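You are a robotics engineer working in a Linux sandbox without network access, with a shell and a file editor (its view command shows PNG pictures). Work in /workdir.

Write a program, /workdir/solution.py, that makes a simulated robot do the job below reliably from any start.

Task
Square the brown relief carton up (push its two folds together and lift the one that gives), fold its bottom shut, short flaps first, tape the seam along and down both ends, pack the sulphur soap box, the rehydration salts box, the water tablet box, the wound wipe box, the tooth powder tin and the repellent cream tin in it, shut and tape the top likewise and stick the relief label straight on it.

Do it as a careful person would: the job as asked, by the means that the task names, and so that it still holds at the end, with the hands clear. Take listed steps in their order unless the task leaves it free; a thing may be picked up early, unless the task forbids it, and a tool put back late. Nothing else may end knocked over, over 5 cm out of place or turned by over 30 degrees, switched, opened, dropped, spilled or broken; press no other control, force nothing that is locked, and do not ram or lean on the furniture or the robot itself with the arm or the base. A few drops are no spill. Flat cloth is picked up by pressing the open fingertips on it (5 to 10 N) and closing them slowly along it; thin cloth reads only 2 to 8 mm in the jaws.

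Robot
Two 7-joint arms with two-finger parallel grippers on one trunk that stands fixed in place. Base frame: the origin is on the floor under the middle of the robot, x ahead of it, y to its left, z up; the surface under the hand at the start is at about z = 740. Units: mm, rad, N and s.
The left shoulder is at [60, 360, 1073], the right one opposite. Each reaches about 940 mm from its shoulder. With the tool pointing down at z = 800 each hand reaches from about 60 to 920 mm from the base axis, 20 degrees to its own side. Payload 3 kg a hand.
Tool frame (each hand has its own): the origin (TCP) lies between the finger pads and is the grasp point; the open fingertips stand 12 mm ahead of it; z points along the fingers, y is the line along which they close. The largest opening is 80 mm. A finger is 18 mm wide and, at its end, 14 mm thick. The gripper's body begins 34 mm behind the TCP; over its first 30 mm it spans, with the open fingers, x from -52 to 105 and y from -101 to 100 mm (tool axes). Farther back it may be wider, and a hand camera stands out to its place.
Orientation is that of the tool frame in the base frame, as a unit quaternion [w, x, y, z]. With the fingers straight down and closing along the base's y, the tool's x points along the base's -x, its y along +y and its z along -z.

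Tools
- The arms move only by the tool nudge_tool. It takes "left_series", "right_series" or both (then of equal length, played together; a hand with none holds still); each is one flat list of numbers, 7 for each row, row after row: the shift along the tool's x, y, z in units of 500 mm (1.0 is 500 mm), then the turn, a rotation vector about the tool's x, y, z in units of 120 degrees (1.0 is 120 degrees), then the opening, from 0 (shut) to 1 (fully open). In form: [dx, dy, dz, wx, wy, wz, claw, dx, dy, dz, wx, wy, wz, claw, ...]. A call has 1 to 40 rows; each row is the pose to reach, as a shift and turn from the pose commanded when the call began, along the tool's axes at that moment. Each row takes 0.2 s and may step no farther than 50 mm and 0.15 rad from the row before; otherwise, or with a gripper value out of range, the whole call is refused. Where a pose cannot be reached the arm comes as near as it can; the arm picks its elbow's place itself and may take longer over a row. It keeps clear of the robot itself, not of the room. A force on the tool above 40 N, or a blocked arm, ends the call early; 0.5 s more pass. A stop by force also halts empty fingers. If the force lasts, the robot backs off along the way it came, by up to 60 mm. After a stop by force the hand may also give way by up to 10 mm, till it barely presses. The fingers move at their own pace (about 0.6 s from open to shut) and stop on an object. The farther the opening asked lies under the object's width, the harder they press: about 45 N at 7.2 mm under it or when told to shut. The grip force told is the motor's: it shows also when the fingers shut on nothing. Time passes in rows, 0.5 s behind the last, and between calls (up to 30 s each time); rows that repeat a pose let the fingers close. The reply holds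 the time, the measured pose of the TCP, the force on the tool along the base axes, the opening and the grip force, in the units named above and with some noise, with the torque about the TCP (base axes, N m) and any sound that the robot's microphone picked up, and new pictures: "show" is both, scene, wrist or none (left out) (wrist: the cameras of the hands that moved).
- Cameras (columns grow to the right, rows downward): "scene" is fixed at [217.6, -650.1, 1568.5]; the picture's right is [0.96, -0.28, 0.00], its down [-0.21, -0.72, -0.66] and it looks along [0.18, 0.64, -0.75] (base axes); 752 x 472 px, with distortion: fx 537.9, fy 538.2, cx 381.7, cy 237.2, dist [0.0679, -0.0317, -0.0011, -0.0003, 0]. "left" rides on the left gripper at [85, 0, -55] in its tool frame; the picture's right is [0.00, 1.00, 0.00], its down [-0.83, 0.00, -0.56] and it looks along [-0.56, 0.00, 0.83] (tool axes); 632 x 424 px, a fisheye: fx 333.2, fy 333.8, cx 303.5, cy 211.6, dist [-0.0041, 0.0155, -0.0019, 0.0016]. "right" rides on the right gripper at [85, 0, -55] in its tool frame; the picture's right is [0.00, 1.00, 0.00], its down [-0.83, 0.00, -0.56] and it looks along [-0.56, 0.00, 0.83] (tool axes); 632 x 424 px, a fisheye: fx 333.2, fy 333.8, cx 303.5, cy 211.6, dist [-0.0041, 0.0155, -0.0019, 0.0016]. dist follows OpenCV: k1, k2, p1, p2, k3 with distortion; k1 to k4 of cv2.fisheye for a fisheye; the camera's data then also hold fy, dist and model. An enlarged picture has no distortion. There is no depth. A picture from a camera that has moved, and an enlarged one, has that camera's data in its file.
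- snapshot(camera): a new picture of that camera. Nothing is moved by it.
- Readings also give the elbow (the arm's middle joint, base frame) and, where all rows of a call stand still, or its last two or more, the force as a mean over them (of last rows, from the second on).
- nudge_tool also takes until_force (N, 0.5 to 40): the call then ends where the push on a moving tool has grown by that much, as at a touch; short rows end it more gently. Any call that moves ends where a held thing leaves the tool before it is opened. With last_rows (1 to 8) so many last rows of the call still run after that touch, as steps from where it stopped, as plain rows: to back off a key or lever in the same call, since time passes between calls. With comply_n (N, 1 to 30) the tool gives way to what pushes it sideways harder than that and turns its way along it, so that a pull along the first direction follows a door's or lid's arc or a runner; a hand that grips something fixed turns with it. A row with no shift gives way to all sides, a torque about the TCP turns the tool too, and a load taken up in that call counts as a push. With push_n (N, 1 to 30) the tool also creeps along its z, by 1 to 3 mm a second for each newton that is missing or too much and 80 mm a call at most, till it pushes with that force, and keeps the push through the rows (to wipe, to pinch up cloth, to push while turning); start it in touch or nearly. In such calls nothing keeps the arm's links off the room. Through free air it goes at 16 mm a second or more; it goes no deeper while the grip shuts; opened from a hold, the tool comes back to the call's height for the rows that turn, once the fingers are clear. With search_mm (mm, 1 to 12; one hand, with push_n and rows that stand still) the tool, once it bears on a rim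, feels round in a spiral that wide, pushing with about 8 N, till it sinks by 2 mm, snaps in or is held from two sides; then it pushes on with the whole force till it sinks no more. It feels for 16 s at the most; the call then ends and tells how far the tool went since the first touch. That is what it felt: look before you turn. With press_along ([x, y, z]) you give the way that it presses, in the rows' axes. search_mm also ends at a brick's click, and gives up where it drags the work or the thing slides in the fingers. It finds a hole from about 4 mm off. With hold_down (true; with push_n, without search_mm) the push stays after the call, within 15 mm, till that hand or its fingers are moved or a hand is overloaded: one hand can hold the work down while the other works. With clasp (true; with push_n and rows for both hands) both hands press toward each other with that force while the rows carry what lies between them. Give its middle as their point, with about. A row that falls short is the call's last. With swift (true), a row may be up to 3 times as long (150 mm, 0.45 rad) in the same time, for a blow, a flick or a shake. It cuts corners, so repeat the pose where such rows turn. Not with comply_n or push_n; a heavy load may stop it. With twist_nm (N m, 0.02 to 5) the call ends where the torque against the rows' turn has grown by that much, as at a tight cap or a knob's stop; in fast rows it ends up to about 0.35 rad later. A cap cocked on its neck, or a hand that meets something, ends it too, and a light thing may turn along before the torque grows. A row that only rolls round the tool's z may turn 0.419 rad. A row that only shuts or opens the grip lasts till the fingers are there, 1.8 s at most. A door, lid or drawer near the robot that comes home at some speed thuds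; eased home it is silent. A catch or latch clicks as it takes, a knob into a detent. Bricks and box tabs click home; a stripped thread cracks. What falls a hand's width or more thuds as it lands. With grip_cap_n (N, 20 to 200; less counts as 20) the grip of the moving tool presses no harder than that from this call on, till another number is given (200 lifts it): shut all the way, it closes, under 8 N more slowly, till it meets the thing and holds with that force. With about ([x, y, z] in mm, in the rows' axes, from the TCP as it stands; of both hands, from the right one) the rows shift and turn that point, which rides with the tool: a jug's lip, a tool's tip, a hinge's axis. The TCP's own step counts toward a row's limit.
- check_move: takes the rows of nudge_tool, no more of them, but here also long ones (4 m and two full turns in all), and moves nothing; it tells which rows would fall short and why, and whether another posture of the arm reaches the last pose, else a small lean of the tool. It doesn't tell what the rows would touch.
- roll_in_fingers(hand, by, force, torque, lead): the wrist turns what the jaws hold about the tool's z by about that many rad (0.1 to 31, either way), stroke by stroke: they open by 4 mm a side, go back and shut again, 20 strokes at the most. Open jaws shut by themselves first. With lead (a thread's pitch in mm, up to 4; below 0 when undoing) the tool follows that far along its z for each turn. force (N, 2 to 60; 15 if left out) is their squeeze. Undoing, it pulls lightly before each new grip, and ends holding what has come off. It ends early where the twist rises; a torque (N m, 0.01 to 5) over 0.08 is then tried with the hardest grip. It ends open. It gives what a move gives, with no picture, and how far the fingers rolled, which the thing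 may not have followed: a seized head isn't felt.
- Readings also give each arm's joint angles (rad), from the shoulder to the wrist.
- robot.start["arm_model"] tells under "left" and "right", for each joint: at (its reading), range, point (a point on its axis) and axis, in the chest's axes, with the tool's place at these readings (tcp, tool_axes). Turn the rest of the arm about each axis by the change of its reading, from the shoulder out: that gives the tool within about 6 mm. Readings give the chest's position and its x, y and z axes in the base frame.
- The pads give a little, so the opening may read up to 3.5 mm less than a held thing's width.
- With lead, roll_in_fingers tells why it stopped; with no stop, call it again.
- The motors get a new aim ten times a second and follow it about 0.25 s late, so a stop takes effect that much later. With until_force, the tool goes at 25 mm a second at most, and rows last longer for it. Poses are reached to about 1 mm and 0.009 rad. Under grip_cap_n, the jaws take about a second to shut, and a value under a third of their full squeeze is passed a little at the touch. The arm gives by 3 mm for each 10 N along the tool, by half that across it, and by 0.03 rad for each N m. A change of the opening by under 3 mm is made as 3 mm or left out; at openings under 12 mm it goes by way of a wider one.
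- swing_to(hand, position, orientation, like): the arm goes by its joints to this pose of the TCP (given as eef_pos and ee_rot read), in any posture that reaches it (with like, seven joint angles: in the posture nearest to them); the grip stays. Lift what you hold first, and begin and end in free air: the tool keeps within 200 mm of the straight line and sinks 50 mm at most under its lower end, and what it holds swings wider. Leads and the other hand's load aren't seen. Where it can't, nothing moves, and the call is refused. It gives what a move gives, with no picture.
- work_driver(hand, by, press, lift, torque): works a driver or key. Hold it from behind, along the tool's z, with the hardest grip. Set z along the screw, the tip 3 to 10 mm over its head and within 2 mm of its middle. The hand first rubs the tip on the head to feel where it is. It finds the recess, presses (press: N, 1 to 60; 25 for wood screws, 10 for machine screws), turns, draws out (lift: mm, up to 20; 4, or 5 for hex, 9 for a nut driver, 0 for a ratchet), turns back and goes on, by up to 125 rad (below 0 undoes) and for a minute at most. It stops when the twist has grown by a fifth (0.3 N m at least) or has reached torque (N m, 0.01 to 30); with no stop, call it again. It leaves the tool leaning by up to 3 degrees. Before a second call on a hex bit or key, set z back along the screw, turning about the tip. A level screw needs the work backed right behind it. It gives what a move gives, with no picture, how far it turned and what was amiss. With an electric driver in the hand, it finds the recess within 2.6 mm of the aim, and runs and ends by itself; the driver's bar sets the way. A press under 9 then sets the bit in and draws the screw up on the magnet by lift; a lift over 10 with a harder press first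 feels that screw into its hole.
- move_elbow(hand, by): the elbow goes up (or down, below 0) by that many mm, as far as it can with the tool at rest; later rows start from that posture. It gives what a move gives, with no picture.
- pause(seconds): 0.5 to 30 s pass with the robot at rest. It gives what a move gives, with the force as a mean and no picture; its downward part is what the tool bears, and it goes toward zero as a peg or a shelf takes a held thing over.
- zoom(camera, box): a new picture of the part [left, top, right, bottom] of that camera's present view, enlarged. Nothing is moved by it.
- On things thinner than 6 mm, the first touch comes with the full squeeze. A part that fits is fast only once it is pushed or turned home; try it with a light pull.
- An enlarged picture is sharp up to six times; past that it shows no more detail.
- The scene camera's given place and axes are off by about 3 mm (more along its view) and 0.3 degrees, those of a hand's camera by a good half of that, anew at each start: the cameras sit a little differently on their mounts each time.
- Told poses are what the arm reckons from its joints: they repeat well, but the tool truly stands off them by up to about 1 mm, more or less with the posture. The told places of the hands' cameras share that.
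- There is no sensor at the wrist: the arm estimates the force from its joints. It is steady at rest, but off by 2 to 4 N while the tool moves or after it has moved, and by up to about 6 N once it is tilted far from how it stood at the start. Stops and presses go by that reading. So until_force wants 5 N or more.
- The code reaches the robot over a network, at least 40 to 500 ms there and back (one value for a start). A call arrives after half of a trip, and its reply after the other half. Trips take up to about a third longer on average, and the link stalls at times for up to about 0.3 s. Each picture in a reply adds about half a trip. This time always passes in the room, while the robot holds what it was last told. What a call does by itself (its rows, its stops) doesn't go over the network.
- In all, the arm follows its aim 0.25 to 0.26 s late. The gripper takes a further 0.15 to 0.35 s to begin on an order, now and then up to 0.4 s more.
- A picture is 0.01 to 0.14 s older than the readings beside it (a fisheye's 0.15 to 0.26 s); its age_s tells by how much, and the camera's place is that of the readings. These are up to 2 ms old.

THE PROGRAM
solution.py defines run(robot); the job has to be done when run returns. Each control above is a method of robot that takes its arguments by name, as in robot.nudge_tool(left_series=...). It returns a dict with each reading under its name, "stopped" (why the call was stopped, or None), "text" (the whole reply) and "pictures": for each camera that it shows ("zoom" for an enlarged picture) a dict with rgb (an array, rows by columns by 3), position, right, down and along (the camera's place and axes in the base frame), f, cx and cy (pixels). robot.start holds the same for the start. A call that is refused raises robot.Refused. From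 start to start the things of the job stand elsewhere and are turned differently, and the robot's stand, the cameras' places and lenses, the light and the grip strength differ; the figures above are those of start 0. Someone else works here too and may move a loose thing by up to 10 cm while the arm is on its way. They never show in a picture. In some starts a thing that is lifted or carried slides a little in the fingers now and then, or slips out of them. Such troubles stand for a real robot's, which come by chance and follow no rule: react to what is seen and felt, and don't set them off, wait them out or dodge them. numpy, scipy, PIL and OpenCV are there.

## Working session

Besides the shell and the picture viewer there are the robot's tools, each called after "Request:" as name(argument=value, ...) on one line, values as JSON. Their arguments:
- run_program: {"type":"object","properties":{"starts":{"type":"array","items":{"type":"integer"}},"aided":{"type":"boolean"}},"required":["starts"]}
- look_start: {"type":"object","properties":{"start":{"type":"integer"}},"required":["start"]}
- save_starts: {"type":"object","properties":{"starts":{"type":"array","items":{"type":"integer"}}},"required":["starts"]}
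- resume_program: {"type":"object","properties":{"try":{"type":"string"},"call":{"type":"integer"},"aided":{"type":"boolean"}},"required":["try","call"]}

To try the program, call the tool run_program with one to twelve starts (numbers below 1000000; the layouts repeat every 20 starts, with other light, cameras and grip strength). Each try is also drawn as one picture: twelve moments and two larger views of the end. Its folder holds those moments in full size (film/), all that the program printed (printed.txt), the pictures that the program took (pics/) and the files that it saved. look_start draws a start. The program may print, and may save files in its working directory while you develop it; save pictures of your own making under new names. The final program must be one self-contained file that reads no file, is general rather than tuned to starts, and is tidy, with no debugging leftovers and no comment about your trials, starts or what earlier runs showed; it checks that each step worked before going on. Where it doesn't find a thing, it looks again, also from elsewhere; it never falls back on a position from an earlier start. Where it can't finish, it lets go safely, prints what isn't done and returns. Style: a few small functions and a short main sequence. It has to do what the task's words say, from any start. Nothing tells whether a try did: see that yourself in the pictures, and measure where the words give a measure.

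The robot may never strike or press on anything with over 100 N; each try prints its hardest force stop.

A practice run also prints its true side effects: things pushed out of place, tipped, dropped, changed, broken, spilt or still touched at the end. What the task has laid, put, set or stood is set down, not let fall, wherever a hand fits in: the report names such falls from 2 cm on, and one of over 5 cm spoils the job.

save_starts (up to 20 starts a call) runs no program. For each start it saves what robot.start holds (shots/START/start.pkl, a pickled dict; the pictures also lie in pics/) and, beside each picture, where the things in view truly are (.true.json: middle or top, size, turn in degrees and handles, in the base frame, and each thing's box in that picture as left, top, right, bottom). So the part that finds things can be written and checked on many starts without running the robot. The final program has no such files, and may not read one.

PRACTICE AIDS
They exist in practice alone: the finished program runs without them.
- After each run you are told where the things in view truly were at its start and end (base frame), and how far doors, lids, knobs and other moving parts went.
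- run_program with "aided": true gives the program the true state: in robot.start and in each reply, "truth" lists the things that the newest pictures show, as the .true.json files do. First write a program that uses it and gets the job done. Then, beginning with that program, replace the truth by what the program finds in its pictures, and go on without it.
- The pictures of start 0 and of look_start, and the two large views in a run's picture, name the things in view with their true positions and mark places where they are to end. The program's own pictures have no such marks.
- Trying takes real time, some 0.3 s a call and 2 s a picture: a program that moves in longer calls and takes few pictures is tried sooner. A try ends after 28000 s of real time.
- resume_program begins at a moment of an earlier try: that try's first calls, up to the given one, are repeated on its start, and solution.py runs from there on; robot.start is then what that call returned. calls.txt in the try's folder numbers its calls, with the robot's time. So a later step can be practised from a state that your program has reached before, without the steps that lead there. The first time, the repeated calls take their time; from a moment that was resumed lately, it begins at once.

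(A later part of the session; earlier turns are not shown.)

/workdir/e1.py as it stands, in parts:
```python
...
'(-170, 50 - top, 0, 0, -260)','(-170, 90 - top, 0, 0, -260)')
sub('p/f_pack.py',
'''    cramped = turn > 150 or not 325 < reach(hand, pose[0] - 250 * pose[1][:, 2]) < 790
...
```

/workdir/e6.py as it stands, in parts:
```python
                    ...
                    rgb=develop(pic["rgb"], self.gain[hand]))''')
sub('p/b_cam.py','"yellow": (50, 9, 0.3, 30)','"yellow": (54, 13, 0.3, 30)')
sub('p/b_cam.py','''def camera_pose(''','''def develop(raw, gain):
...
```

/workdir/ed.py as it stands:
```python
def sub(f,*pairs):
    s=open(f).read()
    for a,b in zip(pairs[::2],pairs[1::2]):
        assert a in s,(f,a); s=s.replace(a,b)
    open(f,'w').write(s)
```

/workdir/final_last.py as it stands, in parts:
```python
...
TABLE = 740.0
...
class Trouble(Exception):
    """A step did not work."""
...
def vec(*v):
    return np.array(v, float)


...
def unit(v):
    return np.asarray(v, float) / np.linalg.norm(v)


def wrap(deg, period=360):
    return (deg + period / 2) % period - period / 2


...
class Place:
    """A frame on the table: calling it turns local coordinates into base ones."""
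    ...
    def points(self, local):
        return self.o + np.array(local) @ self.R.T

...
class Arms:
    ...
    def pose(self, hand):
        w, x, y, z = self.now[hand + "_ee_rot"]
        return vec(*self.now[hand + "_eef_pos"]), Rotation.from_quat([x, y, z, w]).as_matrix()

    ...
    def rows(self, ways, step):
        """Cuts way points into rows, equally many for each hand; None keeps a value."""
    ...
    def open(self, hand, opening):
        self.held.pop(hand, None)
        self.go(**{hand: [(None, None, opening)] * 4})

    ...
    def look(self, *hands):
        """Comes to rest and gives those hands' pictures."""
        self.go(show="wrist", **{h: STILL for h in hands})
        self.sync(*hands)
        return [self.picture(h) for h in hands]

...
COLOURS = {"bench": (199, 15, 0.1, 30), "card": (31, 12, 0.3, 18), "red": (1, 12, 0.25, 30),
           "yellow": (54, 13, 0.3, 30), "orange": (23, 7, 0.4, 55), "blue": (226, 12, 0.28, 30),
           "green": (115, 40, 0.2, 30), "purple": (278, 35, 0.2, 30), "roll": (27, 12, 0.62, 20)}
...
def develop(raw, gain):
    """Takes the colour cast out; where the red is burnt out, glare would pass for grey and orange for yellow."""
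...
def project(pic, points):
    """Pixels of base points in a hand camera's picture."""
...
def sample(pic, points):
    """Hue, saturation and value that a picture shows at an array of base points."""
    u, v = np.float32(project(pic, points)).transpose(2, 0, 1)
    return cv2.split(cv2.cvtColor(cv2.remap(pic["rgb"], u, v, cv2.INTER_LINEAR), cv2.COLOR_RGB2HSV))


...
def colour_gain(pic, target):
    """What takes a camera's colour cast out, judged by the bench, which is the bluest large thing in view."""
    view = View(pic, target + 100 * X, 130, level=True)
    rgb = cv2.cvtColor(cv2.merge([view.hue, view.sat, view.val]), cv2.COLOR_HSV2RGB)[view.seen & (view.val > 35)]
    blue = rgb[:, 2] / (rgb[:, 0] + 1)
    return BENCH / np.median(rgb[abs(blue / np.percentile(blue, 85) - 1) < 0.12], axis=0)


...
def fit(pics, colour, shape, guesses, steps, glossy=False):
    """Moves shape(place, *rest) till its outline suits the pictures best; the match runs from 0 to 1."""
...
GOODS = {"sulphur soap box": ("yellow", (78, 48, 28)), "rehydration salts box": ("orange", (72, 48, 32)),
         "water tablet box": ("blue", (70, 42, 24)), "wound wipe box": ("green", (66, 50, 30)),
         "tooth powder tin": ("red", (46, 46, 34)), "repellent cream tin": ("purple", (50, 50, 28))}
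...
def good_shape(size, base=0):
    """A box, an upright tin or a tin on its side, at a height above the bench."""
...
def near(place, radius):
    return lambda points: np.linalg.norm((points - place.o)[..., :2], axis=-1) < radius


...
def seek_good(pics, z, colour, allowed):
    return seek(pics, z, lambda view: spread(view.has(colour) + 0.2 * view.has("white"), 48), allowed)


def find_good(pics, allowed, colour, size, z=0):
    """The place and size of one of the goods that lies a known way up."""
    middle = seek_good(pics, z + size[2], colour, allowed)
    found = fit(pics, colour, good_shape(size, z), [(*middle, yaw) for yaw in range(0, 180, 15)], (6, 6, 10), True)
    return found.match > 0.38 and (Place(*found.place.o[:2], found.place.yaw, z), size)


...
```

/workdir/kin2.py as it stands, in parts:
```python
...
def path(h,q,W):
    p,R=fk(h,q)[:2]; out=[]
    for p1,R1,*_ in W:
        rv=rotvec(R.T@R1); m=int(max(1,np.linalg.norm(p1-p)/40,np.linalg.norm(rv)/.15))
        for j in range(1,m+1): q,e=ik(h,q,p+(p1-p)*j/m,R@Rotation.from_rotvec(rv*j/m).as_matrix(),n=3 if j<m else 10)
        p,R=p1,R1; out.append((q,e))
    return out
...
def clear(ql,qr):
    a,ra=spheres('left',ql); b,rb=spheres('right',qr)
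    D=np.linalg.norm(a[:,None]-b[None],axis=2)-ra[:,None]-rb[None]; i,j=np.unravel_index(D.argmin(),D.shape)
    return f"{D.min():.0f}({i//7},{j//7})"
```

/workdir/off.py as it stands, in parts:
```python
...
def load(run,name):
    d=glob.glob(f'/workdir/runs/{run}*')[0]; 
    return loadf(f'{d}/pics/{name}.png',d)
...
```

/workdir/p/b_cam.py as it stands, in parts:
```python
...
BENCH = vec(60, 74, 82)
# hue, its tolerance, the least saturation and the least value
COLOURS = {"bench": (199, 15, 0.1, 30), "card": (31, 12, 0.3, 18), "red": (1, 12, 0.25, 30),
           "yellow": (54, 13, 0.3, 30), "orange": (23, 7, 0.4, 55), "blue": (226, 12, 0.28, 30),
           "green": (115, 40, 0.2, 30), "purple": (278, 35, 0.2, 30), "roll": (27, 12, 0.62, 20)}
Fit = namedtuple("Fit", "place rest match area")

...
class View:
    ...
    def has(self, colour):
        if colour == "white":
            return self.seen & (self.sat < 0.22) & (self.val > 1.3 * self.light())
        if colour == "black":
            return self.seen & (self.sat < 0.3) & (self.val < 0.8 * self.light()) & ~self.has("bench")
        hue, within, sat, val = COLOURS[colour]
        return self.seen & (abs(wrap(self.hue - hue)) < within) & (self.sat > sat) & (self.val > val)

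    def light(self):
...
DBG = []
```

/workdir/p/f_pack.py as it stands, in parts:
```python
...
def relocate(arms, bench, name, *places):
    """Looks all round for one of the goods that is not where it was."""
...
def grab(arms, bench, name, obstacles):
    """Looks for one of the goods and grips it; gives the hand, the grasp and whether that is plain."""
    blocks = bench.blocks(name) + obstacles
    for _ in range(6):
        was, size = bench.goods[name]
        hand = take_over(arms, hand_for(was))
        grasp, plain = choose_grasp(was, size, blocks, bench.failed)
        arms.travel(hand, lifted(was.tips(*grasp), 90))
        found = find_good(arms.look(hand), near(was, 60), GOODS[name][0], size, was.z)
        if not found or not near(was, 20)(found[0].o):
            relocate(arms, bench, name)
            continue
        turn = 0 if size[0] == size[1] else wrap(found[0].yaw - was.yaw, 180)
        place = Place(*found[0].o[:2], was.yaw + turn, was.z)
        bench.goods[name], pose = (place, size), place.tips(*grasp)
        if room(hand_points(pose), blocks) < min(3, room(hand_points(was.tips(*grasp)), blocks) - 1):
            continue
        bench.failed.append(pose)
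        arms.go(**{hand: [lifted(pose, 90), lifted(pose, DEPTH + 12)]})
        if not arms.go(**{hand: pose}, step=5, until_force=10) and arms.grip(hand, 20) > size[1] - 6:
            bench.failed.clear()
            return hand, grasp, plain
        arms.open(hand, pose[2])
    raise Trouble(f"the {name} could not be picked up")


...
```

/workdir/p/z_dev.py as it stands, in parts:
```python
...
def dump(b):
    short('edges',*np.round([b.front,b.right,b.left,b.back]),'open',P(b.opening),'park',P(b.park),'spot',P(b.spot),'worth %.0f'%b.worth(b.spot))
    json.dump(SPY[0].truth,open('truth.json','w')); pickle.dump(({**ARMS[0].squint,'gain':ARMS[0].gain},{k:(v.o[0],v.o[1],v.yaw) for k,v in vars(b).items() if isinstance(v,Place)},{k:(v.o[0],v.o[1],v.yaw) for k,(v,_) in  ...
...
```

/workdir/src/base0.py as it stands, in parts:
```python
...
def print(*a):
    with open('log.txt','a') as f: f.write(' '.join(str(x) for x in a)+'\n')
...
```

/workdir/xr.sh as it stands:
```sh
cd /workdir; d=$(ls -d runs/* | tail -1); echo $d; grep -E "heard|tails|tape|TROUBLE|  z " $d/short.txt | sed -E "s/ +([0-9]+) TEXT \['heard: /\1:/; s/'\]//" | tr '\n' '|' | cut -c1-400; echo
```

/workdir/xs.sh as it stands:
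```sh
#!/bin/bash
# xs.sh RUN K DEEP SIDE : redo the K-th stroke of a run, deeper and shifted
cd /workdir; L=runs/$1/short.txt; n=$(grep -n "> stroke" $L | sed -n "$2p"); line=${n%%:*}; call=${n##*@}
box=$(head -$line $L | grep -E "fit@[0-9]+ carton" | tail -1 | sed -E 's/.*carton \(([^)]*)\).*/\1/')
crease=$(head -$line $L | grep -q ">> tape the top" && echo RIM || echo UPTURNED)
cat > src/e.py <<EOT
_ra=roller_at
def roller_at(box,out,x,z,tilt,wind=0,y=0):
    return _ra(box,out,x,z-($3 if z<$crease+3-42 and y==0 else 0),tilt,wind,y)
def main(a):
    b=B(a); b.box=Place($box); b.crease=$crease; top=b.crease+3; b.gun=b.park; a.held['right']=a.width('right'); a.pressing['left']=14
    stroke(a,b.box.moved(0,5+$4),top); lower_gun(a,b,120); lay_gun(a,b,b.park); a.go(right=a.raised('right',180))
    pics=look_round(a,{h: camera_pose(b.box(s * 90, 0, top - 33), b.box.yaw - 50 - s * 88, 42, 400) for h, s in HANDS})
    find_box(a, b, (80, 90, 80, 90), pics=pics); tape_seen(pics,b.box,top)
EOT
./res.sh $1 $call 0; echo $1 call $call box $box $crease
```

View /workdir/v/m.png

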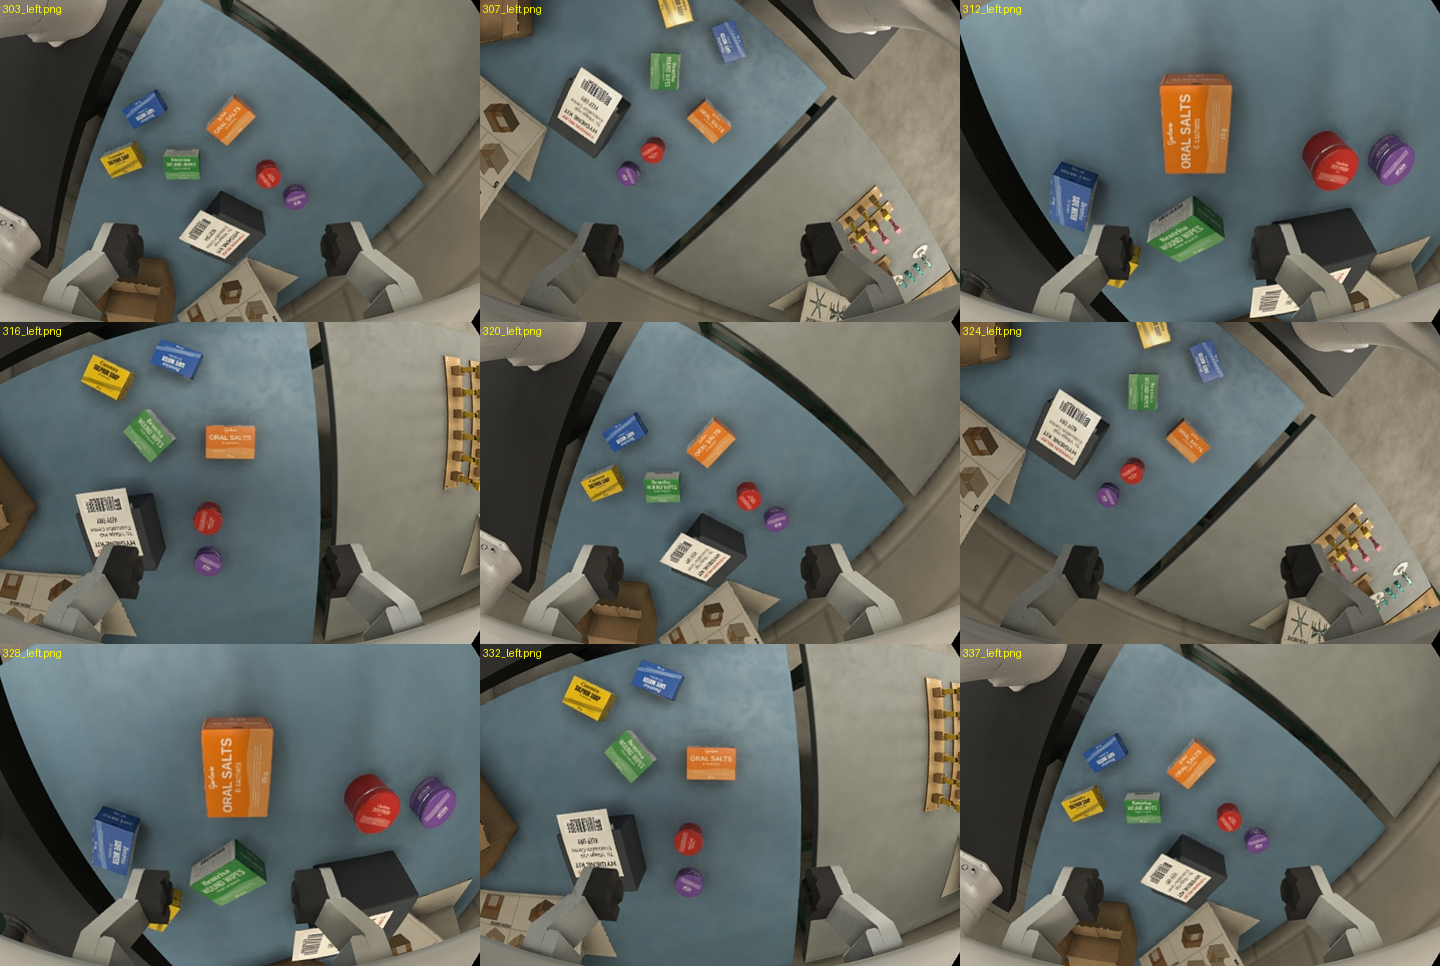

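```bash
cd /workdir && ls shots | tr '\n' ' '; ls shots/3; python3 -c "
import json,glob
f=glob.glob('shots/3/pics/*scene*.true.json')[0]; d=json.load(open(f)); print(type(d), str(d)[:700])"; ls runs | wc -l; ls runs | sed 's/.*start//' | sort -n | uniq | wc -l; ls runs/165_start1003/pics | grep png | sort -n | head -16 | tr '\n' ' '; cat map20.py | head -20
```

```text
0 1 10 11 12 13 14 15 16 17 18 19 2 200 201 202 203 204 205 206 207 208 209 210 211 212 213 214 215 216 217 218 219 220 221 222 223 224 225 226 227 228 229 230 231 232 233 234 235 236 237 238 239 240 241 242 243 244 245 246 247 248 249 250 251 252 253 254 255 256 257 258 259 260 261 262 263 264 265 266 267 268 269 270 271 272 273 274 275 276 277 278 279 280 281 282 283 284 285 286 287 288 289 290 291 292 293 294 295 296 297 298 299 3 300 301 302 303 304 305 306 307 308 309 310 311 312 313 314 315 316 317 318 319 4 5 6 7 8 9 pics
start.pkl
<class 'dict'> {'time_s': 0.0, 'things': [{'name': 'brown relief carton', 'centre': [403.0, -85.0, 742.0], 'size': [220.0, 91.0, 4.0], 'yaw': -90.0, 'tilt': 0, 'foot_top_z': [740.0, 743.0]}, {'name': 'sulphur soap box', 'centre': [290.0, 134.0, 754.0], 'size': [78.0, 48.0, 28.0], 'yaw': 53.0, 'tilt': 0, 'foot_top_z': [740.0, 768.0], 'box': [301, 264, 346, 304]}, {'name': 'brown relief carton inside', 'top': [363.0, -85.0, 838.0], 'size': [208.0, 178.0], 'yaw': -90.0}, {'name': 'rehydration salts box', 'centre': [424.0, 316.0, 756.0], 'size': [72.0, 48.0, 32.0], 'yaw': 82.0, 'tilt': 0, 'foot_top_z': [740.0, 772.0], 'box': [210, 223, 250, 249]}, {'name': 'water tablet box', 'centre': [286.0, 251.0, 752.0], '
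305
102
000_left.png 000_right.png 000_scene.png 004_left.png 004_right.png 008_left.png 008_right.png 011_left.png 011_right.png 016_right.png 020_right.png 025_right.png 041_right.png 046_right.png 055_right.png 070_left.png from devlib import *
ims=[]
for s in range(20):
    d=f'runs/007_start{s}' if s<10 else f'runs/034_start{s}'
    l,r=loadpic(d+'/pics/002_left'),loadpic(d+'/pics/002_right')
    k=4; o=[1000,550,740]; nx,ny=1550//k,850//k
    a,b=[ortho(p,o,[0,-k,0],[-k,0,0],nx,ny) for p in(l,r)]
    c=(550+60)//k; a[:,c:]=b[:,c:]; a=np.ascontiguousarray(a)
    for x in(200,400,600,800): cv2.line(a,(0,(1000-x)//k),(nx,(1000-x)//k),(255,255,0),1)
    for y in(400,0,-400,-800): cv2.line(a,((550-y)//k,0),((550-y)//k,ny),(255,255,0),1)
    cv2.putText(a,str(s),(3,20),0,.7,(255,255,255),2); ims.append(a)
Image.fromarray(np.vstack([np.hstack(ims[i:i+4]) for i in range(0,20,4)])).save('v/m1.png')
```

```bash
cd /workdir && cat > t_hue.py <<'EOF'
exec(open('off.py').read())
def raw(f,gain,opening=80):
    pic=json.load(open(f[:-4]+'.json')); rgb=np.array(Image.open(f).convert('RGB'))
    pic['position']=np.array(pic['position']); return dict(pic,axes=np.array([pic["right"], pic["down"], pic["along"]]),opening=opening,rgb=develop(rgb,gain),raw=rgb)
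def truth(s):
    t=json.load(open(glob.glob(f'shots/{s%20}/pics/*scene*.true.json')[0]))['things']
    out={}
    for f in glob.glob(f'shots/{s%20}/pics/*.true.json'):
        for x in json.load(open(f))['things']:
            if x['name'] in GOODS: out[x['name']]=Place(*x['centre'][:2],x['yaw'])
    return out
seen=set(); rows=[]
for d in sorted(glob.glob('runs/1[1-9]*_start*'))[::-1]:
    s=int(d.split('start')[1])
    if s in seen or not os.path.exists(d+'/pics/004_left.png'): continue
    p=raw(f'{d}/pics/004_left.png',1)
    if abs(p['position'][2]-1230)>30: continue
    seen.add(s); g=colour_gain(p,vec(430,160,TABLE)); T=truth(s)
    fs=sorted(glob.glob(d+'/pics/*_left.png'),key=lambda f:int(f.split('/')[-1].split('_')[0]))[1:45]
    for f in fs:
        j=json.load(open(f[:-4]+'.json')); pos=np.array(j['position']); p=None
        for name,pl in T.items():
            col,(l,w,h)=GOODS[name]
            pts=pl.points([(a,b,h) for a in np.linspace(-.33,.33,12)*l for b in np.linspace(-.33,.33,12)*w])
            dist=np.linalg.norm(pts.mean(0)-pos)
            if dist>620 or unit(pts.mean(0)-pos)@j['along']<.8: continue
            p=p or raw(f,g)
            if project(p,pts)[:,1].max()>p['cy']+68: continue
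            H,S,V=[x.ravel() for x in sample(p,pts[None])]
            dh=wrap(H-COLOURS[col][0]); m=(S>.33)&(abs(dh)<28 if col!='blue' else abs(dh-3)<18)
            if m.mean()<.35: continue
            rows.append((col,s,f,dist,*(COLOURS[col][0]+np.percentile(dh[m],[15,50,85])),np.percentile(S[m],25),np.median(S[m]),np.median(V[m]),g[1]))
pickle.dump(rows,open('v/hue.pkl','wb')); print(len(seen),len(rows))
for col in ('yellow','orange','blue','green','red','purple'):
    A=np.array([r[4:] for r in rows if r[0]==col]); print(col,COLOURS[col],len(A))
    for k,n in enumerate(('h15','h50','h85','s25','s50','v')): print('   ',n,np.percentile(A[:,k],[0,1,5,50,95,99,100]).round(2))
EOF
time python3 t_hue.py
```

```text
102 2545
yellow (54, 13, 0.3, 30) 398
    h15 [29.04 32.05 33.5  46.92 49.93 50.65 52.76]
    h50 [33.04 33.48 34.44 47.9  50.93 52.03 64.71]
    h85 [33.65 34.29 34.86 48.64 51.63 61.68 66.16]
    s25 [0.36 0.38 0.4  0.66 0.84 0.86 0.91]
    s50 [0.4  0.41 0.42 0.73 0.87 0.91 0.95]
    v [ 54.82  61.81  69.81 103.91 141.9  154.41 163.16]
orange (23, 7, 0.4, 55) 484
    h15 [20.99 22.83 23.96 27.24 30.41 33.74 35.08]
    h50 [23.11 25.04 26.3  28.25 31.99 34.42 37.86]
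    h85 [25.22 27.81 28.65 30.24 34.34 36.81 40.55]
    s25 [0.34 0.36 0.39 0.56 0.62 0.65 0.68]
    s50 [0.36 0.39 0.43 0.66 0.77 0.82 0.86]
    v [ 25.42  29.53  77.62 124.22 158.13 170.18 181.3 ]
blue (226, 12, 0.28, 30) 334
    h15 [212.28 212.69 213.61 215.98 218.33 219.14 220.19]
    h50 [214.77 215.19 216.1  217.86 220.58 221.81 222.97]
    h85 [216.34 217.16 217.62 219.12 222.01 223.47 225.83]
    s25 [0.35 0.35 0.36 0.43 0.51 0.59 0.64]
    s50 [0.38 0.38 0.4  0.54 0.69 0.73 0.74]
    v [ 53.56  62.98  69.62  97.54 118.1  127.26 130.58]
green (115, 40, 0.2, 30) 416
    h15 [110.76 112.47 114.61 119.26 122.43 123.39 124.7 ]
    h50 [114.68 115.86 117.89 121.54 124.27 125.24 126.33]
    h85 [117.78 118.86 120.27 123.42 125.76 126.89 129.24]
    s25 [0.34 0.35 0.35 0.37 0.4  0.43 0.44]
    s50 [0.38 0.38 0.39 0.42 0.52 0.56 0.58]
    v [ 45.84  49.29  55.46  80.71  98.54 104.49 109.02]
red (1, 12, 0.25, 30) 522
    h15 [-0.85  0.28  1.53  3.08  4.74  6.45  7.1 ]
    h50 [0.73 1.84 2.91 4.11 6.06 7.93 9.17]
    h85 [ 2.66  3.47  4.45  5.67  8.62 15.14 20.39]
    s25 [0.35 0.36 0.37 0.55 0.59 0.61 0.62]
    s50 [0.37 0.38 0.42 0.65 0.75 0.77 0.78]
    v [ 60.04  66.84  74.07 106.1  133.34 146.02 167.24]
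purple (278, 35, 0.2, 30) 391
    h15 [260.76 262.28 265.15 268.98 271.17 272.36 273.06]
    h50 [262.86 264.62 267.26 270.18 272.87 274.14 274.45]
    h85 [265.46 266.34 268.37 271.53 274.86 276.56 277.76]
    s25 [0.34 0.35 0.36 0.4  0.47 0.47 0.48]
    s50 [0.36 0.36 0.4  0.45 0.48 0.49 0.49]
    v [ 45.82  49.6   57.3   83.18 100.71 108.3  112.22]
real	0m33.608s
user	0m28.220s
sys	0m0.823s
```

```bash
cd /workdir && cat > t_hue2.py <<'EOF'
exec(open('t_hue.py').read().split('seen=set()')[0])
rows=pickle.load(open('v/hue.pkl','rb'))
def carton(s):
    for f in glob.glob(f'shots/{s%20}/pics/*.true.json'):
        for x in json.load(open(f))['things']:
            if x['name']=='brown relief carton': return Place(*x['centre'][:2],x['yaw']+90)
out=[]; G={}
for r in rows:
    if r[0]!='orange' or int(r[2].split('/')[-1][:3].strip('_l'))>12: continue
    s,f=r[1:3]; d=f.split('/pics')[0]
    g=G.setdefault(s,colour_gain(raw(f'{d}/pics/004_left.png',1),vec(430,160,TABLE))) if s not in G else G[s]
    p=raw(f,g); pts=carton(s).points([(a,b,10) for a in np.linspace(-120,120,20) for b in np.linspace(-100,90,20)])
    H,S,V=[x.ravel() for x in sample(p,pts[None])]; m=(S>.3)&(abs(H-32)<14)&(V>20)
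    if m.mean()<.6: continue
    out.append((s,r[5],r[8],r[9],np.median(H[m]),np.percentile(H[m],5),np.median(S[m]),np.percentile(S[m],95),np.median(V[m]),np.percentile(V[m],95)))
A=np.array(out); print(len(A))
for k,n in enumerate('s oh os ov ch ch5 cs cs95 cv cv95'.split()): print(n,np.percentile(A[:,k],[0,1,5,50,95,99,100]).round(2))
print('dh',np.percentile(A[:,4]-A[:,1],[0,1,5,50,95,99,100]).round(2))
print('ds',np.percentile(A[:,2]-A[:,6],[0,1,5,50,95,99,100]).round(2))
print('rv',np.percentile(A[:,3]/A[:,8],[0,1,5,50,95,99,100]).round(2))
print(A[np.argsort(-A[:,1])[:8]].round(2))
hi=[r for r in rows if r[0]=='orange' and r[5]>30.5]
from collections import Counter; print(Counter(r[1] for r in hi))
for r in hi[::4]: print(r[1],r[2][5:8],r[2].split('/')[-1],np.round(r[3:],2))
EOF
python3 t_hue2.py 2>&1 | cut -c1-130
```

```text
255
s [0.00000e+00 5.40000e-01 4.00000e+00 5.60000e+01 1.00700e+03 1.01046e+03
 1.01100e+03]
oh [25.3  25.67 26.31 28.   30.54 34.21 37.86]
os [0.36 0.38 0.43 0.63 0.72 0.74 0.75]
ov [ 95.25 102.62 108.42 135.75 161.77 172.84 181.3 ]
ch [32.46 32.65 32.96 33.92 35.68 37.92 38.5 ]
ch5 [31.46 31.55 31.99 33.06 35.09 36.97 37.65]
cs [0.43 0.44 0.44 0.46 0.47 0.48 0.48]
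cs95 [0.44 0.45 0.45 0.47 0.49 0.49 0.5 ]
cv [ 60.67  66.45  70.21  83.27  94.97  99.98 107.  ]
cv95 [ 64.91  71.31  75.68  89.01 103.01 107.32 111.85]
dh [0.34 2.04 4.37 6.01 8.03 8.54 8.65]
ds [-0.08 -0.07 -0.02  0.18  0.27  0.29  0.3 ]
rv [1.32 1.35 1.39 1.59 1.9  2.01 2.03]
[[  3.    37.86   0.36 151.72  38.19  37.05   0.44   0.47  86.31  91.82]
 [  3.    36.97   0.37 161.77  38.08  37.25   0.45   0.46  89.59  96.46]
 [323.    34.89   0.38 169.92  37.23  36.31   0.46   0.47  85.04  92.6 ]
 [323.    33.64   0.39 181.3   37.31  36.6    0.45   0.47  97.76 104.28]
 [ 41.    32.     0.42 139.96  34.22  32.84   0.46   0.47  85.75  89.56]
 [276.    31.93   0.53 117.42  33.93  33.34   0.44   0.45  77.75  81.51]
 [  3.    31.92   0.67 141.46  38.5   37.65   0.44   0.45  89.05  93.37]
 [ 43.    31.44   0.58 134.57  37.68  36.89   0.44   0.45  85.77  92.64]]
Counter({1003: 19, 3: 5, 323: 4, 19: 4, 1002: 3, 119: 3, 43: 3, 39: 3, 339: 2, 322: 2, 242: 2, 103: 2, 102: 2, 22: 2, 276: 1, 41: 
1003 165 011_left.png [496.17  29.58  30.62  33.48   0.57   0.68 129.9    0.69]
1003 165 303_left.png [420.79  29.43  30.69  33.65   0.56   0.64 133.46   0.69]
1003 165 324_left.png [469.73  29.22  30.5   33.39   0.56   0.67 127.46   0.69]
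1003 165 345_left.png [180.83  30.34  31.    32.96   0.57   0.78 107.1    0.69]
1003 165 374_left.png [468.5   29.24  30.65  33.35   0.56   0.66 127.93   0.69]
1002 165 311_left.png [370.99  34.11  34.53  34.84   0.42   0.44  73.55   0.57]
323 158 004_left.png [4.8317e+02 3.2150e+01 3.4890e+01 3.6710e+01 3.6000e-01 3.8000e-01
 1.6992e+02 8.8000e-01]
322 158 292_left.png [377.06  32.79  33.66  34.51   0.44   0.44  69.23   0.59]
243 151 011_left.png [495.48  29.57  30.73  33.34   0.59   0.69 137.73   1.03]
119 137 270_left.png [365.21  31.05  33.06  34.57   0.45   0.48  34.03   0.55]
103 137 011_left.png [497.43  29.92  30.75  33.63   0.57   0.67 144.6    0.71]
43 136 011_left.png [497.41  29.98  31.44  33.88   0.52   0.58 134.57   0.64]
39 134 303_left.png [370.53  28.78  30.78  31.94   0.52   0.54  29.92   0.61]
19 125 355_left.png [365.55  32.93  33.82  34.42   0.49   0.51  26.33   0.54]
3 112 004_left.png [4.8350e+02 3.5080e+01 3.7860e+01 4.0550e+01 3.4000e-01 3.6000e-01
 1.5172e+02 7.0000e-01]
3 112 203_left.png [165.49  29.92  31.56  34.44   0.56   0.65 119.55   0.7 ]
```

```bash
cd /workdir && cat > t_hue3.py <<'EOF'
exec(open('t_hue.py').read().split('seen=set()')[0])
seen=set(); rows=[]
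for d in sorted(glob.glob('runs/1[3-9]*_start*'))[::-1]:
    s=int(d.split('start')[1])
    if s in seen or not os.path.exists(d+'/pics/004_left.png'): continue
    p=raw(f'{d}/pics/004_left.png',1)
    if abs(p['position'][2]-1230)>30: continue
    seen.add(s); g=colour_gain(p,vec(430,160,TABLE))
    fs=sorted(glob.glob(d+'/pics/*_left.png'),key=lambda f:int(f.split('/')[-1].split('_')[0]))[1:]
    for f in fs[:60]:
        p=raw(f,g); H,S,V=cv2.split(cv2.cvtColor(p['rgb'][:int(p['cy'])+68],cv2.COLOR_RGB2HSV))
        old=(abs(H-23)<7)&(S>.4)&(V>55)
        new=(H>16)&(H<np.interp(S,(.5,.6),(30,37)))&(S>.4)&(V>55)
        card=(abs(H-31)<12)&(S>.3)&(V>18)
        rows.append((f,s,g,old.sum(),(new&~old).sum(),card.sum()))
pickle.dump(rows,open('v/hue3.pkl','wb'))
rows.sort(key=lambda r:-r[4]); ims=[]; S_=set()
for r in rows:
    if r[1] in S_: continue
    S_.add(r[1]); p=raw(r[0],r[2]); H,S,V=cv2.split(cv2.cvtColor(p['rgb'],cv2.COLOR_RGB2HSV))
    old=(abs(H-23)<7)&(S>.4)&(V>55); new=(H>16)&(H<np.interp(S,(.5,.6),(30,37)))&(S>.4)&(V>55)
    im=np.uint8(np.clip(p['rgb']*1.4,0,255)); im[old]=(255,0,0); im[new&~old]=(255,0,255); ims.append(cv2.resize(im,(380,255))); print(r[0],r[3:])
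    if len(ims)==12: break
Image.fromarray(np.vstack([np.hstack(ims[i:i+4]) for i in range(0,12,4)])).save('v/m.png')
EOF
time python3 t_hue3.py 2>&1 | cut -c1-130
```

```text
runs/165_start1003/pics/295_left.png (np.int64(2317), np.int64(7331), np.int64(11425))
runs/137_start103/pics/209_left.png (np.int64(4760), np.int64(6191), np.int64(13229))
runs/136_start43/pics/215_left.png (np.int64(4935), np.int64(6108), np.int64(13493))
runs/151_start243/pics/220_left.png (np.int64(6565), np.int64(5854), np.int64(13668))
runs/143_start44/pics/440_left.png (np.int64(1378), np.int64(5688), np.int64(36463))
runs/137_start119/pics/447_left.png (np.int64(468), np.int64(5643), np.int64(29804))
runs/158_start323/pics/362_left.png (np.int64(5189), np.int64(5605), np.int64(12849))
runs/151_start250/pics/486_left.png (np.int64(798), np.int64(5491), np.int64(35353))
runs/151_start206/pics/415_left.png (np.int64(775), np.int64(5325), np.int64(36624))
runs/134_start39/pics/425_left.png (np.int64(216), np.int64(5308), np.int64(29239))
runs/143_start58/pics/453_left.png (np.int64(161), np.int64(5302), np.int64(28095))
runs/134_start28/pics/653_left.png (np.int64(478), np.int64(5221), np.int64(32991))
real	0m42.978s
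user	0m40.216s
sys	0m1.459s
```

View /workdir/v/m.png

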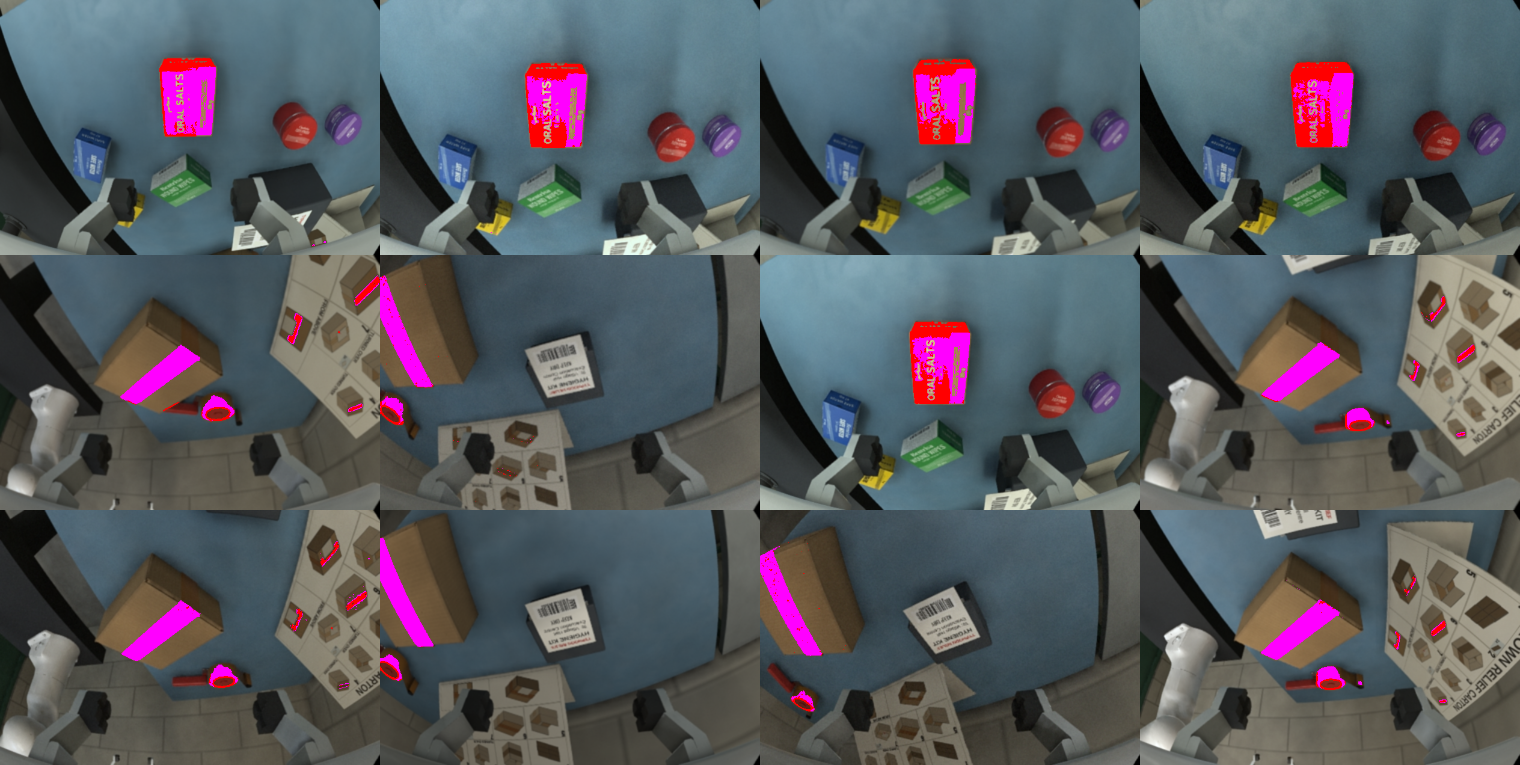

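```bash
cd /workdir && cp -r p p_bak11 && cat > t_mg.py <<'EOF'
exec(open('t_hue.py').read().split('seen=set()')[0])
rows=pickle.load(open('v/hue.pkl','rb')); G={}; res={}; done=set()
for r in rows:
    col,s,f,dist=r[:4]
    if dist>230 or col not in sys.argv[1:] or (col,s) in done: continue
    done.add((col,s))
    d=f.split('/pics')[0]
    if s not in G: G[s]=colour_gain(raw(f'{d}/pics/004_left.png',1),vec(430,160,TABLE))
    name=[n for n in GOODS if GOODS[n][0]==col][0]; was=truth(s)[name]; size=GOODS[name][1]; p=raw(f,G[s],66)
    mid=seek_good([p],size[2],col,near(was,60))
    F=fit([p],col,good_shape(size,0),[(*mid,yaw) for yaw in range(0,180,15)],(6,6,10),True); DBG.clear()
    res.setdefault(col,[]).append((F.match,np.linalg.norm(F.place.o-was.o),abs(wrap(F.place.yaw-was.yaw,180))*(size[0]!=size[1]),s))
for col,A in res.items():
    A=np.array(A); print(col,len(A),'match',np.percentile(A[:,0],[0,2,10,50]).round(2),'err',np.percentile(A[:,1],[50,90,98,100]).round(1),'yaw',np.percentile(A[:,2],[50,90,100]).round(1),'worst',A[np.argsort(A[:,0])[:4],3])
EOF
time python3 t_mg.py yellow orange blue green red purple
```

```text
orange 98 match [0.34 0.42 0.64 0.84] err [2.  3.5 6.  7.9] yaw [0.3 1.1 2.2] worst [   3. 1003.   43.  103.]
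yellow 77 match [0.89 0.89 0.92 0.97] err [1.7 3.  4.1 5. ] yaw [0.2 0.4 0.6] worst [  31.   11. 1011. 1010.]
green 89 match [0.68 0.75 0.84 0.93] err [1.8 3.4 4.3 5.5] yaw [0.4 1.2 5.7] worst [339. 119. 323. 243.]
purple 96 match [0.74 0.81 0.88 0.93] err [2.1 3.2 4.3 5.8] yaw [0. 0. 0.] worst [ 38. 113.  23. 323.]
red 88 match [0.86 0.88 0.9  0.94] err [2.1 3.7 4.3 4.4] yaw [0. 0. 0.] worst [ 277. 1008.  337.   37.]
blue 68 match [0.6  0.61 0.76 0.87] err [2.  3.6 4.9 7. ] yaw [0.5 1.1 2.7] worst [  39.  339. 1000.   13.]
real	0m41.821s
user	0m42.257s
sys	0m0.883s
```

```bash
cd /workdir && python3 - <<'EOF'
from ed import sub
sub('p/b_cam.py','''# hue, its tolerance, the least saturation and the least value
COLOURS = {"bench": (199, 15, 0.1, 30), "card": (31, 12, 0.3, 18), "red": (1, 12, 0.25, 30),
           "yellow": (54, 13, 0.3, 30), "orange": (23, 7, 0.4, 55), "blue": (226, 12, 0.28, 30),
           "green": (115, 40, 0.2, 30), "purple": (278, 35, 0.2, 30), "roll": (27, 12, 0.62, 20)}
''','''# ranges of a colour: hue, its tolerance, the least saturation and the least value
COLOURS = {"bench": [(199, 15, 0.1, 30)], "card": [(31, 12, 0.3, 18)], "roll": [(27, 12, 0.62, 20)],
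           "red": [(1, 12, 0.25, 30)], "orange": [(23, 7, 0.4, 55), (28, 9, 0.55, 55)], "yellow": [(54, 13, 0.3, 30)],
           "green": [(115, 40, 0.2, 30)], "blue": [(226, 12, 0.28, 30), (220, 10, 0.44, 30)],
           "purple": [(278, 35, 0.2, 30)]}
''')
sub('p/b_cam.py','''        hue, within, sat, val = COLOURS[colour]
        return self.seen & (abs(wrap(self.hue - hue)) < within) & (self.sat > sat) & (self.val > val)
''','''        return self.seen & np.any([(abs(wrap(self.hue - hue)) < within) & (self.sat > sat) & (self.val > val)
                                   for hue, within, sat, val in COLOURS[colour]], axis=0)
''')
EOF
grep -n "COLOURS" p/*.py; python3 t_mg.py orange blue
cat > t_bn.py <<'EOF'
exec(open('t_hue.py').read().split('seen=set()')[0])
rows=pickle.load(open('v/hue3.pkl','rb')); out=[]
for r in rows[::3]:
    p=raw(r[0],r[2]); H,S,V=cv2.split(cv2.cvtColor(p['rgb'][:int(p['cy'])+68],cv2.COLOR_RGB2HSV))
    old=(abs(H-226)<12)&(S>.28)&(V>30); new=(abs(H-220)<10)&(S>.44)&(V>30)
    out.append(((new&~old).sum(),old.sum(),r[0]))
print(sorted(out)[::-1][:8]); print(sorted(out,key=lambda o:-o[1])[:5])
EOF
python3 t_bn.py
```

```text
p/b_cam.py:7:COLOURS = {"bench": [(199, 15, 0.1, 30)], "card": [(31, 12, 0.3, 18)], "roll": [(27, 12, 0.62, 20)],
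p/b_cam.py:65:                                   for hue, within, sat, val in COLOURS[colour]], axis=0)
orange 98 match [0.63 0.7  0.74 0.91] err [2.  3.5 6.  7.9] yaw [0.3 1.  2.2] worst [ 106. 1006. 1005.    9.]
blue 68 match [0.62 0.63 0.81 0.89] err [1.9 3.6 4.4 6. ] yaw [0.4 0.8 1.1] worst [  39.  339. 1000.   13.]
[(np.int64(821), np.int64(8404), 'runs/158_start213/pics/231_left.png'), (np.int64(766), np.int64(9100), 'runs/158_start331/pics/239_left.png'), (np.int64(672), np.int64(8774), 'runs/137_start113/pics/241_left.png'), (np.int64(666), np.int64(4700), 'runs/143_start55/pics/038_left.png'), (np.int64(621), np.int64(3159), 'runs/134_start31/pics/226_left.png'), (np.int64(526), np.int64(9574), 'runs/143_start57/pics/217_left.png'), (np.int64(476), np.int64(8961), 'runs/136_start33/pics/239_left.png'), (np.int64(458), np.int64(4565), 'runs/151_start235/pics/069_left.png')]
[(np.int64(199), np.int64(11579), 'runs/158_start325/pics/395_left.png'), (np.int64(440), np.int64(10885), 'runs/136_start35/pics/251_left.png'), (np.int64(179), np.int64(10838), 'runs/143_start45/pics/253_left.png'), (np.int64(231), np.int64(10775), 'runs/134_start22/pics/289_left.png'), (np.int64(146), np.int64(10660), 'runs/130_start20/pics/285_left.png')]
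```

```bash
cd /workdir && python3 - <<'EOF'
from ed import sub
sub('p/f_pack.py','''    """Looks for one of the goods and grips it; gives the hand, the grasp and whether that is plain."""
    blocks = bench.blocks(name) + obstacles
    for _ in range(6):''','''    """Looks for one of the goods and grips it; gives the hand, the grasp and whether that is plain.

    Where the close look keeps failing, the look all round that has just been made has to do."""
    blocks, missed = bench.blocks(name) + obstacles, 0
    for _ in range(6):''')
sub('p/f_pack.py','''        found = find_good(arms.look(hand), near(was, 60), GOODS[name][0], size, was.z)
        if not found or not near(was, 20)(found[0].o):
            relocate(arms, bench, name)
            continue
''','''        found = find_good(arms.look(hand), near(was, 60), GOODS[name][0], size, was.z) or missed > 1 and (was, size)
        if not found or not near(was, 20)(found[0].o):
            relocate(arms, bench, name)
            missed += near(was, 8)(bench.goods[name][0].o)
            continue
''')
sub('p/f_pack.py','''        arms.open(hand, pose[2])
    raise Trouble(f"the {name} could not be picked up")''','''        arms.open(hand, pose[2])
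        missed = 0
    raise Trouble(f"the {name} could not be picked up")''')
EOF
cat p/z_dev.py | sed -n 1,146p | grep -n "def " ; ./xs.sh 158_start327 1 0 6
```

```text
3:def log(*a):
5:def short(*a):
10:    def __init__(s,r): s.r=r; s.start=r.start; s.Refused=r.Refused; s.n=N0; s.truth={}; s.new={}; s.take(r.start); SPY.append(s)
11:    def take(s,o):
18:    def __getattr__(s,k):
19:        def f(**kw):
32:def P(p): return f"({p.o[0]:.0f},{p.o[1]:.0f},{p.yaw:.1f})" if p else 'None'
33:def dump(b):
36:def tr(new,*more):
45:def T(a,*more):
48:def fit(pics,colour,shape,guesses,steps,glossy=False):
59:def find_fallen(pics,allowed,seam):
67:def traced(name):
69:    def g(*a,**k):
74:def INHAND(a,n):
76:def REP(a,box): log('     rep',(a.force('right')@box.R).round(1),a.width('right'),a.now['right_grip_force'])
77:def peek(a,cam,box):
79:def RETRY(e):
81:def steps(a,b,first=0,last=99):
85:def run(robot):
95:def restore(a,run):
102:def CK(a,**ways):
106:def J(a): short('  J',*[np.round(a.now[h+'_joint angles'],2).tolist() for h,_ in HANDS],a.now['left_elbow'],a.now['right_elbow'])
107:def tails(pics,box,top):
117:    def red(im): h,s,v=cv2.split(cv2.cvtColor(np.float32(im),cv2.COLOR_BGR2HSV)); return s*(1-wrap(h)/60)
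126:def tape_seen(pics,box,top):
128:def ZS(a,p,name,half=60):
133:def LW(a,*tag):
137:def ENDS(a,box,top,name):
158_start327 call 116 box 464,-235,33.9 UPTURNED
```

Request:
resume_program(try="158_start327", call=116, aided=true)

```text
start 327: the program ran to its end; ended at 406 s after 27 calls; force stops 0; side effects: none; picture: runs/166_start327/film.png
truly, at the start (base frame, mm): brown relief carton middle [403.0, -85.0, 742.0], turned -90.0 degrees; sulphur soap box middle [428.0, 329.0, 754.0], turned 153.0 degrees; brown relief carton inside top [363.0, -85.0, 838.0], turned -90.0 degrees; rehydration salts box middle [383.0, 220.0, 756.0], turned -88.0 degrees; water tablet box middle [270.0, 140.0, 752.0], turned -107.0 degrees; wound wipe box middle [401.0, 85.0, 755.0], turned -57.0 degrees; tooth powder tin middle [337.0, 305.0, 757.0], turned 45.0 degrees; repellent cream tin middle [646.0, 223.0, 754.0], turned 97.0 degrees; relief label middle [516.0, 116.0, 815.0], turned -90.0 degrees; carton leaflet middle [757.0, -180.0, 873.0], turned -90.0 degrees; brown relief carton left top flap middle [493.0, -70.0, 749.0], turned to 0.0 degrees (shut 90.0, open 0.0); brown relief carton front top flap middle [497.0, -85.0, 742.0], turned to 0.0 degrees (shut 90.0, open 0.0); brown relief carton back top flap middle [497.0, -275.0, 752.0], turned to 0.0 degrees (shut 90.0, open 0.0); brown relief carton left wall middle [403.0, -70.0, 749.0], turned to 2.0 degrees (shut 90.0, open 0.0); brown relief carton right top flap middle [493.0, -290.0, 745.0], turned to -0.0 degrees (shut 90.0, open 0.0); label feeder middle [544.0, 116.0, 777.0], turned -90.0 degrees
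truly, at the end (base frame, mm): brown relief carton middle [408.0, -153.0, 881.0], turned -147.0 degrees; sulphur soap box middle [428.0, 329.0, 754.0], turned 153.0 degrees; brown relief carton inside top [461.0, -234.0, 921.0], turned -147.0 degrees; rehydration salts box middle [383.0, 220.0, 756.0], turned -88.0 degrees; water tablet box middle [270.0, 140.0, 752.0], turned -107.0 degrees; wound wipe box middle [401.0, 85.0, 755.0], turned -57.0 degrees; tooth powder tin middle [337.0, 305.0, 757.0], turned 45.0 degrees; repellent cream tin middle [646.0, 223.0, 754.0], turned 97.0 degrees; relief label middle [516.0, 116.0, 815.0], turned -90.0 degrees; brown relief carton left bottom flap middle [516.0, -199.0, 923.0], turned to 90.5 degrees (shut 90.0, open 0.0); brown relief carton right bottom flap middle [409.0, -268.0, 923.0], turned to 90.7 degrees (shut 90.0, open 0.0); brown relief carton left wall middle [556.0, -172.0, 881.0], turned to 90.9 degrees (shut 90.0, open 0.0); brown relief carton right wall middle [369.0, -295.0, 881.0], turned to 90.9 degrees (shut 90.0, open 0.0); brown relief carton front bottom flap middle [435.0, -194.0, 927.0], turned to 90.3 degrees (shut 90.0, open 0.0); brown relief carton back bottom flap middle [491.0, -273.0, 927.0], turned to 90.1 degrees (shut 90.0, open 0.0); brown relief carton back wall middle [517.0, -313.0, 881.0], turned to 89.1 degrees (shut 90.0, open 0.0)
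truly, parts that move: brown relief carton left top flap turns from 90 (shut) to 0 (open) degrees: 0 at the start, 0 to 0 on the way, 0 at the end; brown relief carton front top flap turns from 90 (shut) to 0 (open) degrees: 0 at the start, 0 to 1.7 on the way, 1.7 at the end; brown relief carton back top flap turns from 90 (shut) to 0 (open) degrees: 0 at the start, 0 to 2 on the way, 0.8 at the end; brown relief carton left wall turns from 90 (shut) to 0 (open) degrees: 2 at the start, 2 to 90.9 on the way, 90.9 at the end; brown relief carton right top flap turns from 90 (shut) to 0 (open) degrees: -0 at the start, -0 to -0 on the way, -0 at the end; brown relief carton right bottom flap turns from 90 (shut) to 0 (open) degrees: 90 at the start, 90 to 90.7 on the way, 90.7 at the end; brown relief carton right wall turns from 90 (shut) to 0 (open) degrees: 90.9 at the start, 90.9 to 90.9 on the way, 90.9 at the end; brown relief carton front bottom flap turns from 90 (shut) to 0 (open) degrees: 90.2 at the start, 90.2 to 90.3 on the way, 90.3 at the end
```

```bash
cd /workdir && ./xr.sh; d=$(ls -d runs/* | tail -1); grep "rep " $d/log.txt | cut -c1-90; echo ---; grep -E "tails|  z " runs/158_start327/short.txt | head -3;  grep "rep " runs/158_start327/log.txt | head -14 | cut -c1-90
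```

```text
runs/166_start327
120:rip, rip|122:rip, rip|126:rip|  z 4.0 13.1 20.2|129:rip, rip|133:snap|  tails,centre [87, 61, -0.4, 0.3]|  tape [0. 1. 1.]|

     rep [ 5.2 -1.4 -7.6] 25.9 20.1
     rep [ 2.3 -1.8 -7.6] 22.0 19.8
     rep [ 3.6 -0.2  5.4] 22.0 20.2
     rep [ 3.8 -0.8  2.3] 22.0 19.9
     rep [3.1 0.2 4.7] 22.0 20.2
     rep [-2.1 -0.4 -6. ] 22.1 20.1
     rep [-2.1 -1.6 -5. ] 26.7 20.3
     rep [-3.8 -0.2 -7.1] 27.9 19.7
     rep [-3.9 -0.9 -5.9] 28.7 19.5
     rep [-3.4 -2.6 -7.9] 29.7 20.1
     rep [-6.7 -2.  -5.1] 30.7 19.9
---
  z 3.7 13.1 19.8
  tails,centre [42, 60, 0.3, 1.1]
  z 1.9 13.1 19.5
     rep [ 5.4 -1.2 -8.2] 25.9 19.8
     rep [ 2.7 -1.4 -7.3] 22.0 20.5
     rep [ 2.5 -0.9  1.5] 22.0 19.5
     rep [ 3.6 -1.1  3.1] 22.0 19.7
     rep [ 4.4 -0.1  4.2] 22.0 19.8
     rep [-0.2  0.2 -7. ] 22.1 20.2
     rep [-3.3 -2.1 -5.9] 27.0 20.1
     rep [-4.2 -0.2 -8.8] 28.1 20.4
     rep [-4.8 -0.5 -6.8] 29.3 20.1
     rep [-2.7 -2.5 -5.8] 30.5 20.1
     rep [-7.  -1.2 -4.8] 31.8 19.9
     rep [ 4.3 -2.2 -5.4] 26.0 19.9
     rep [ 2.3 -0.5 -7.4] 22.0 20.2
     rep [ 2.7 -1.3  3. ] 22.0 20.2
```

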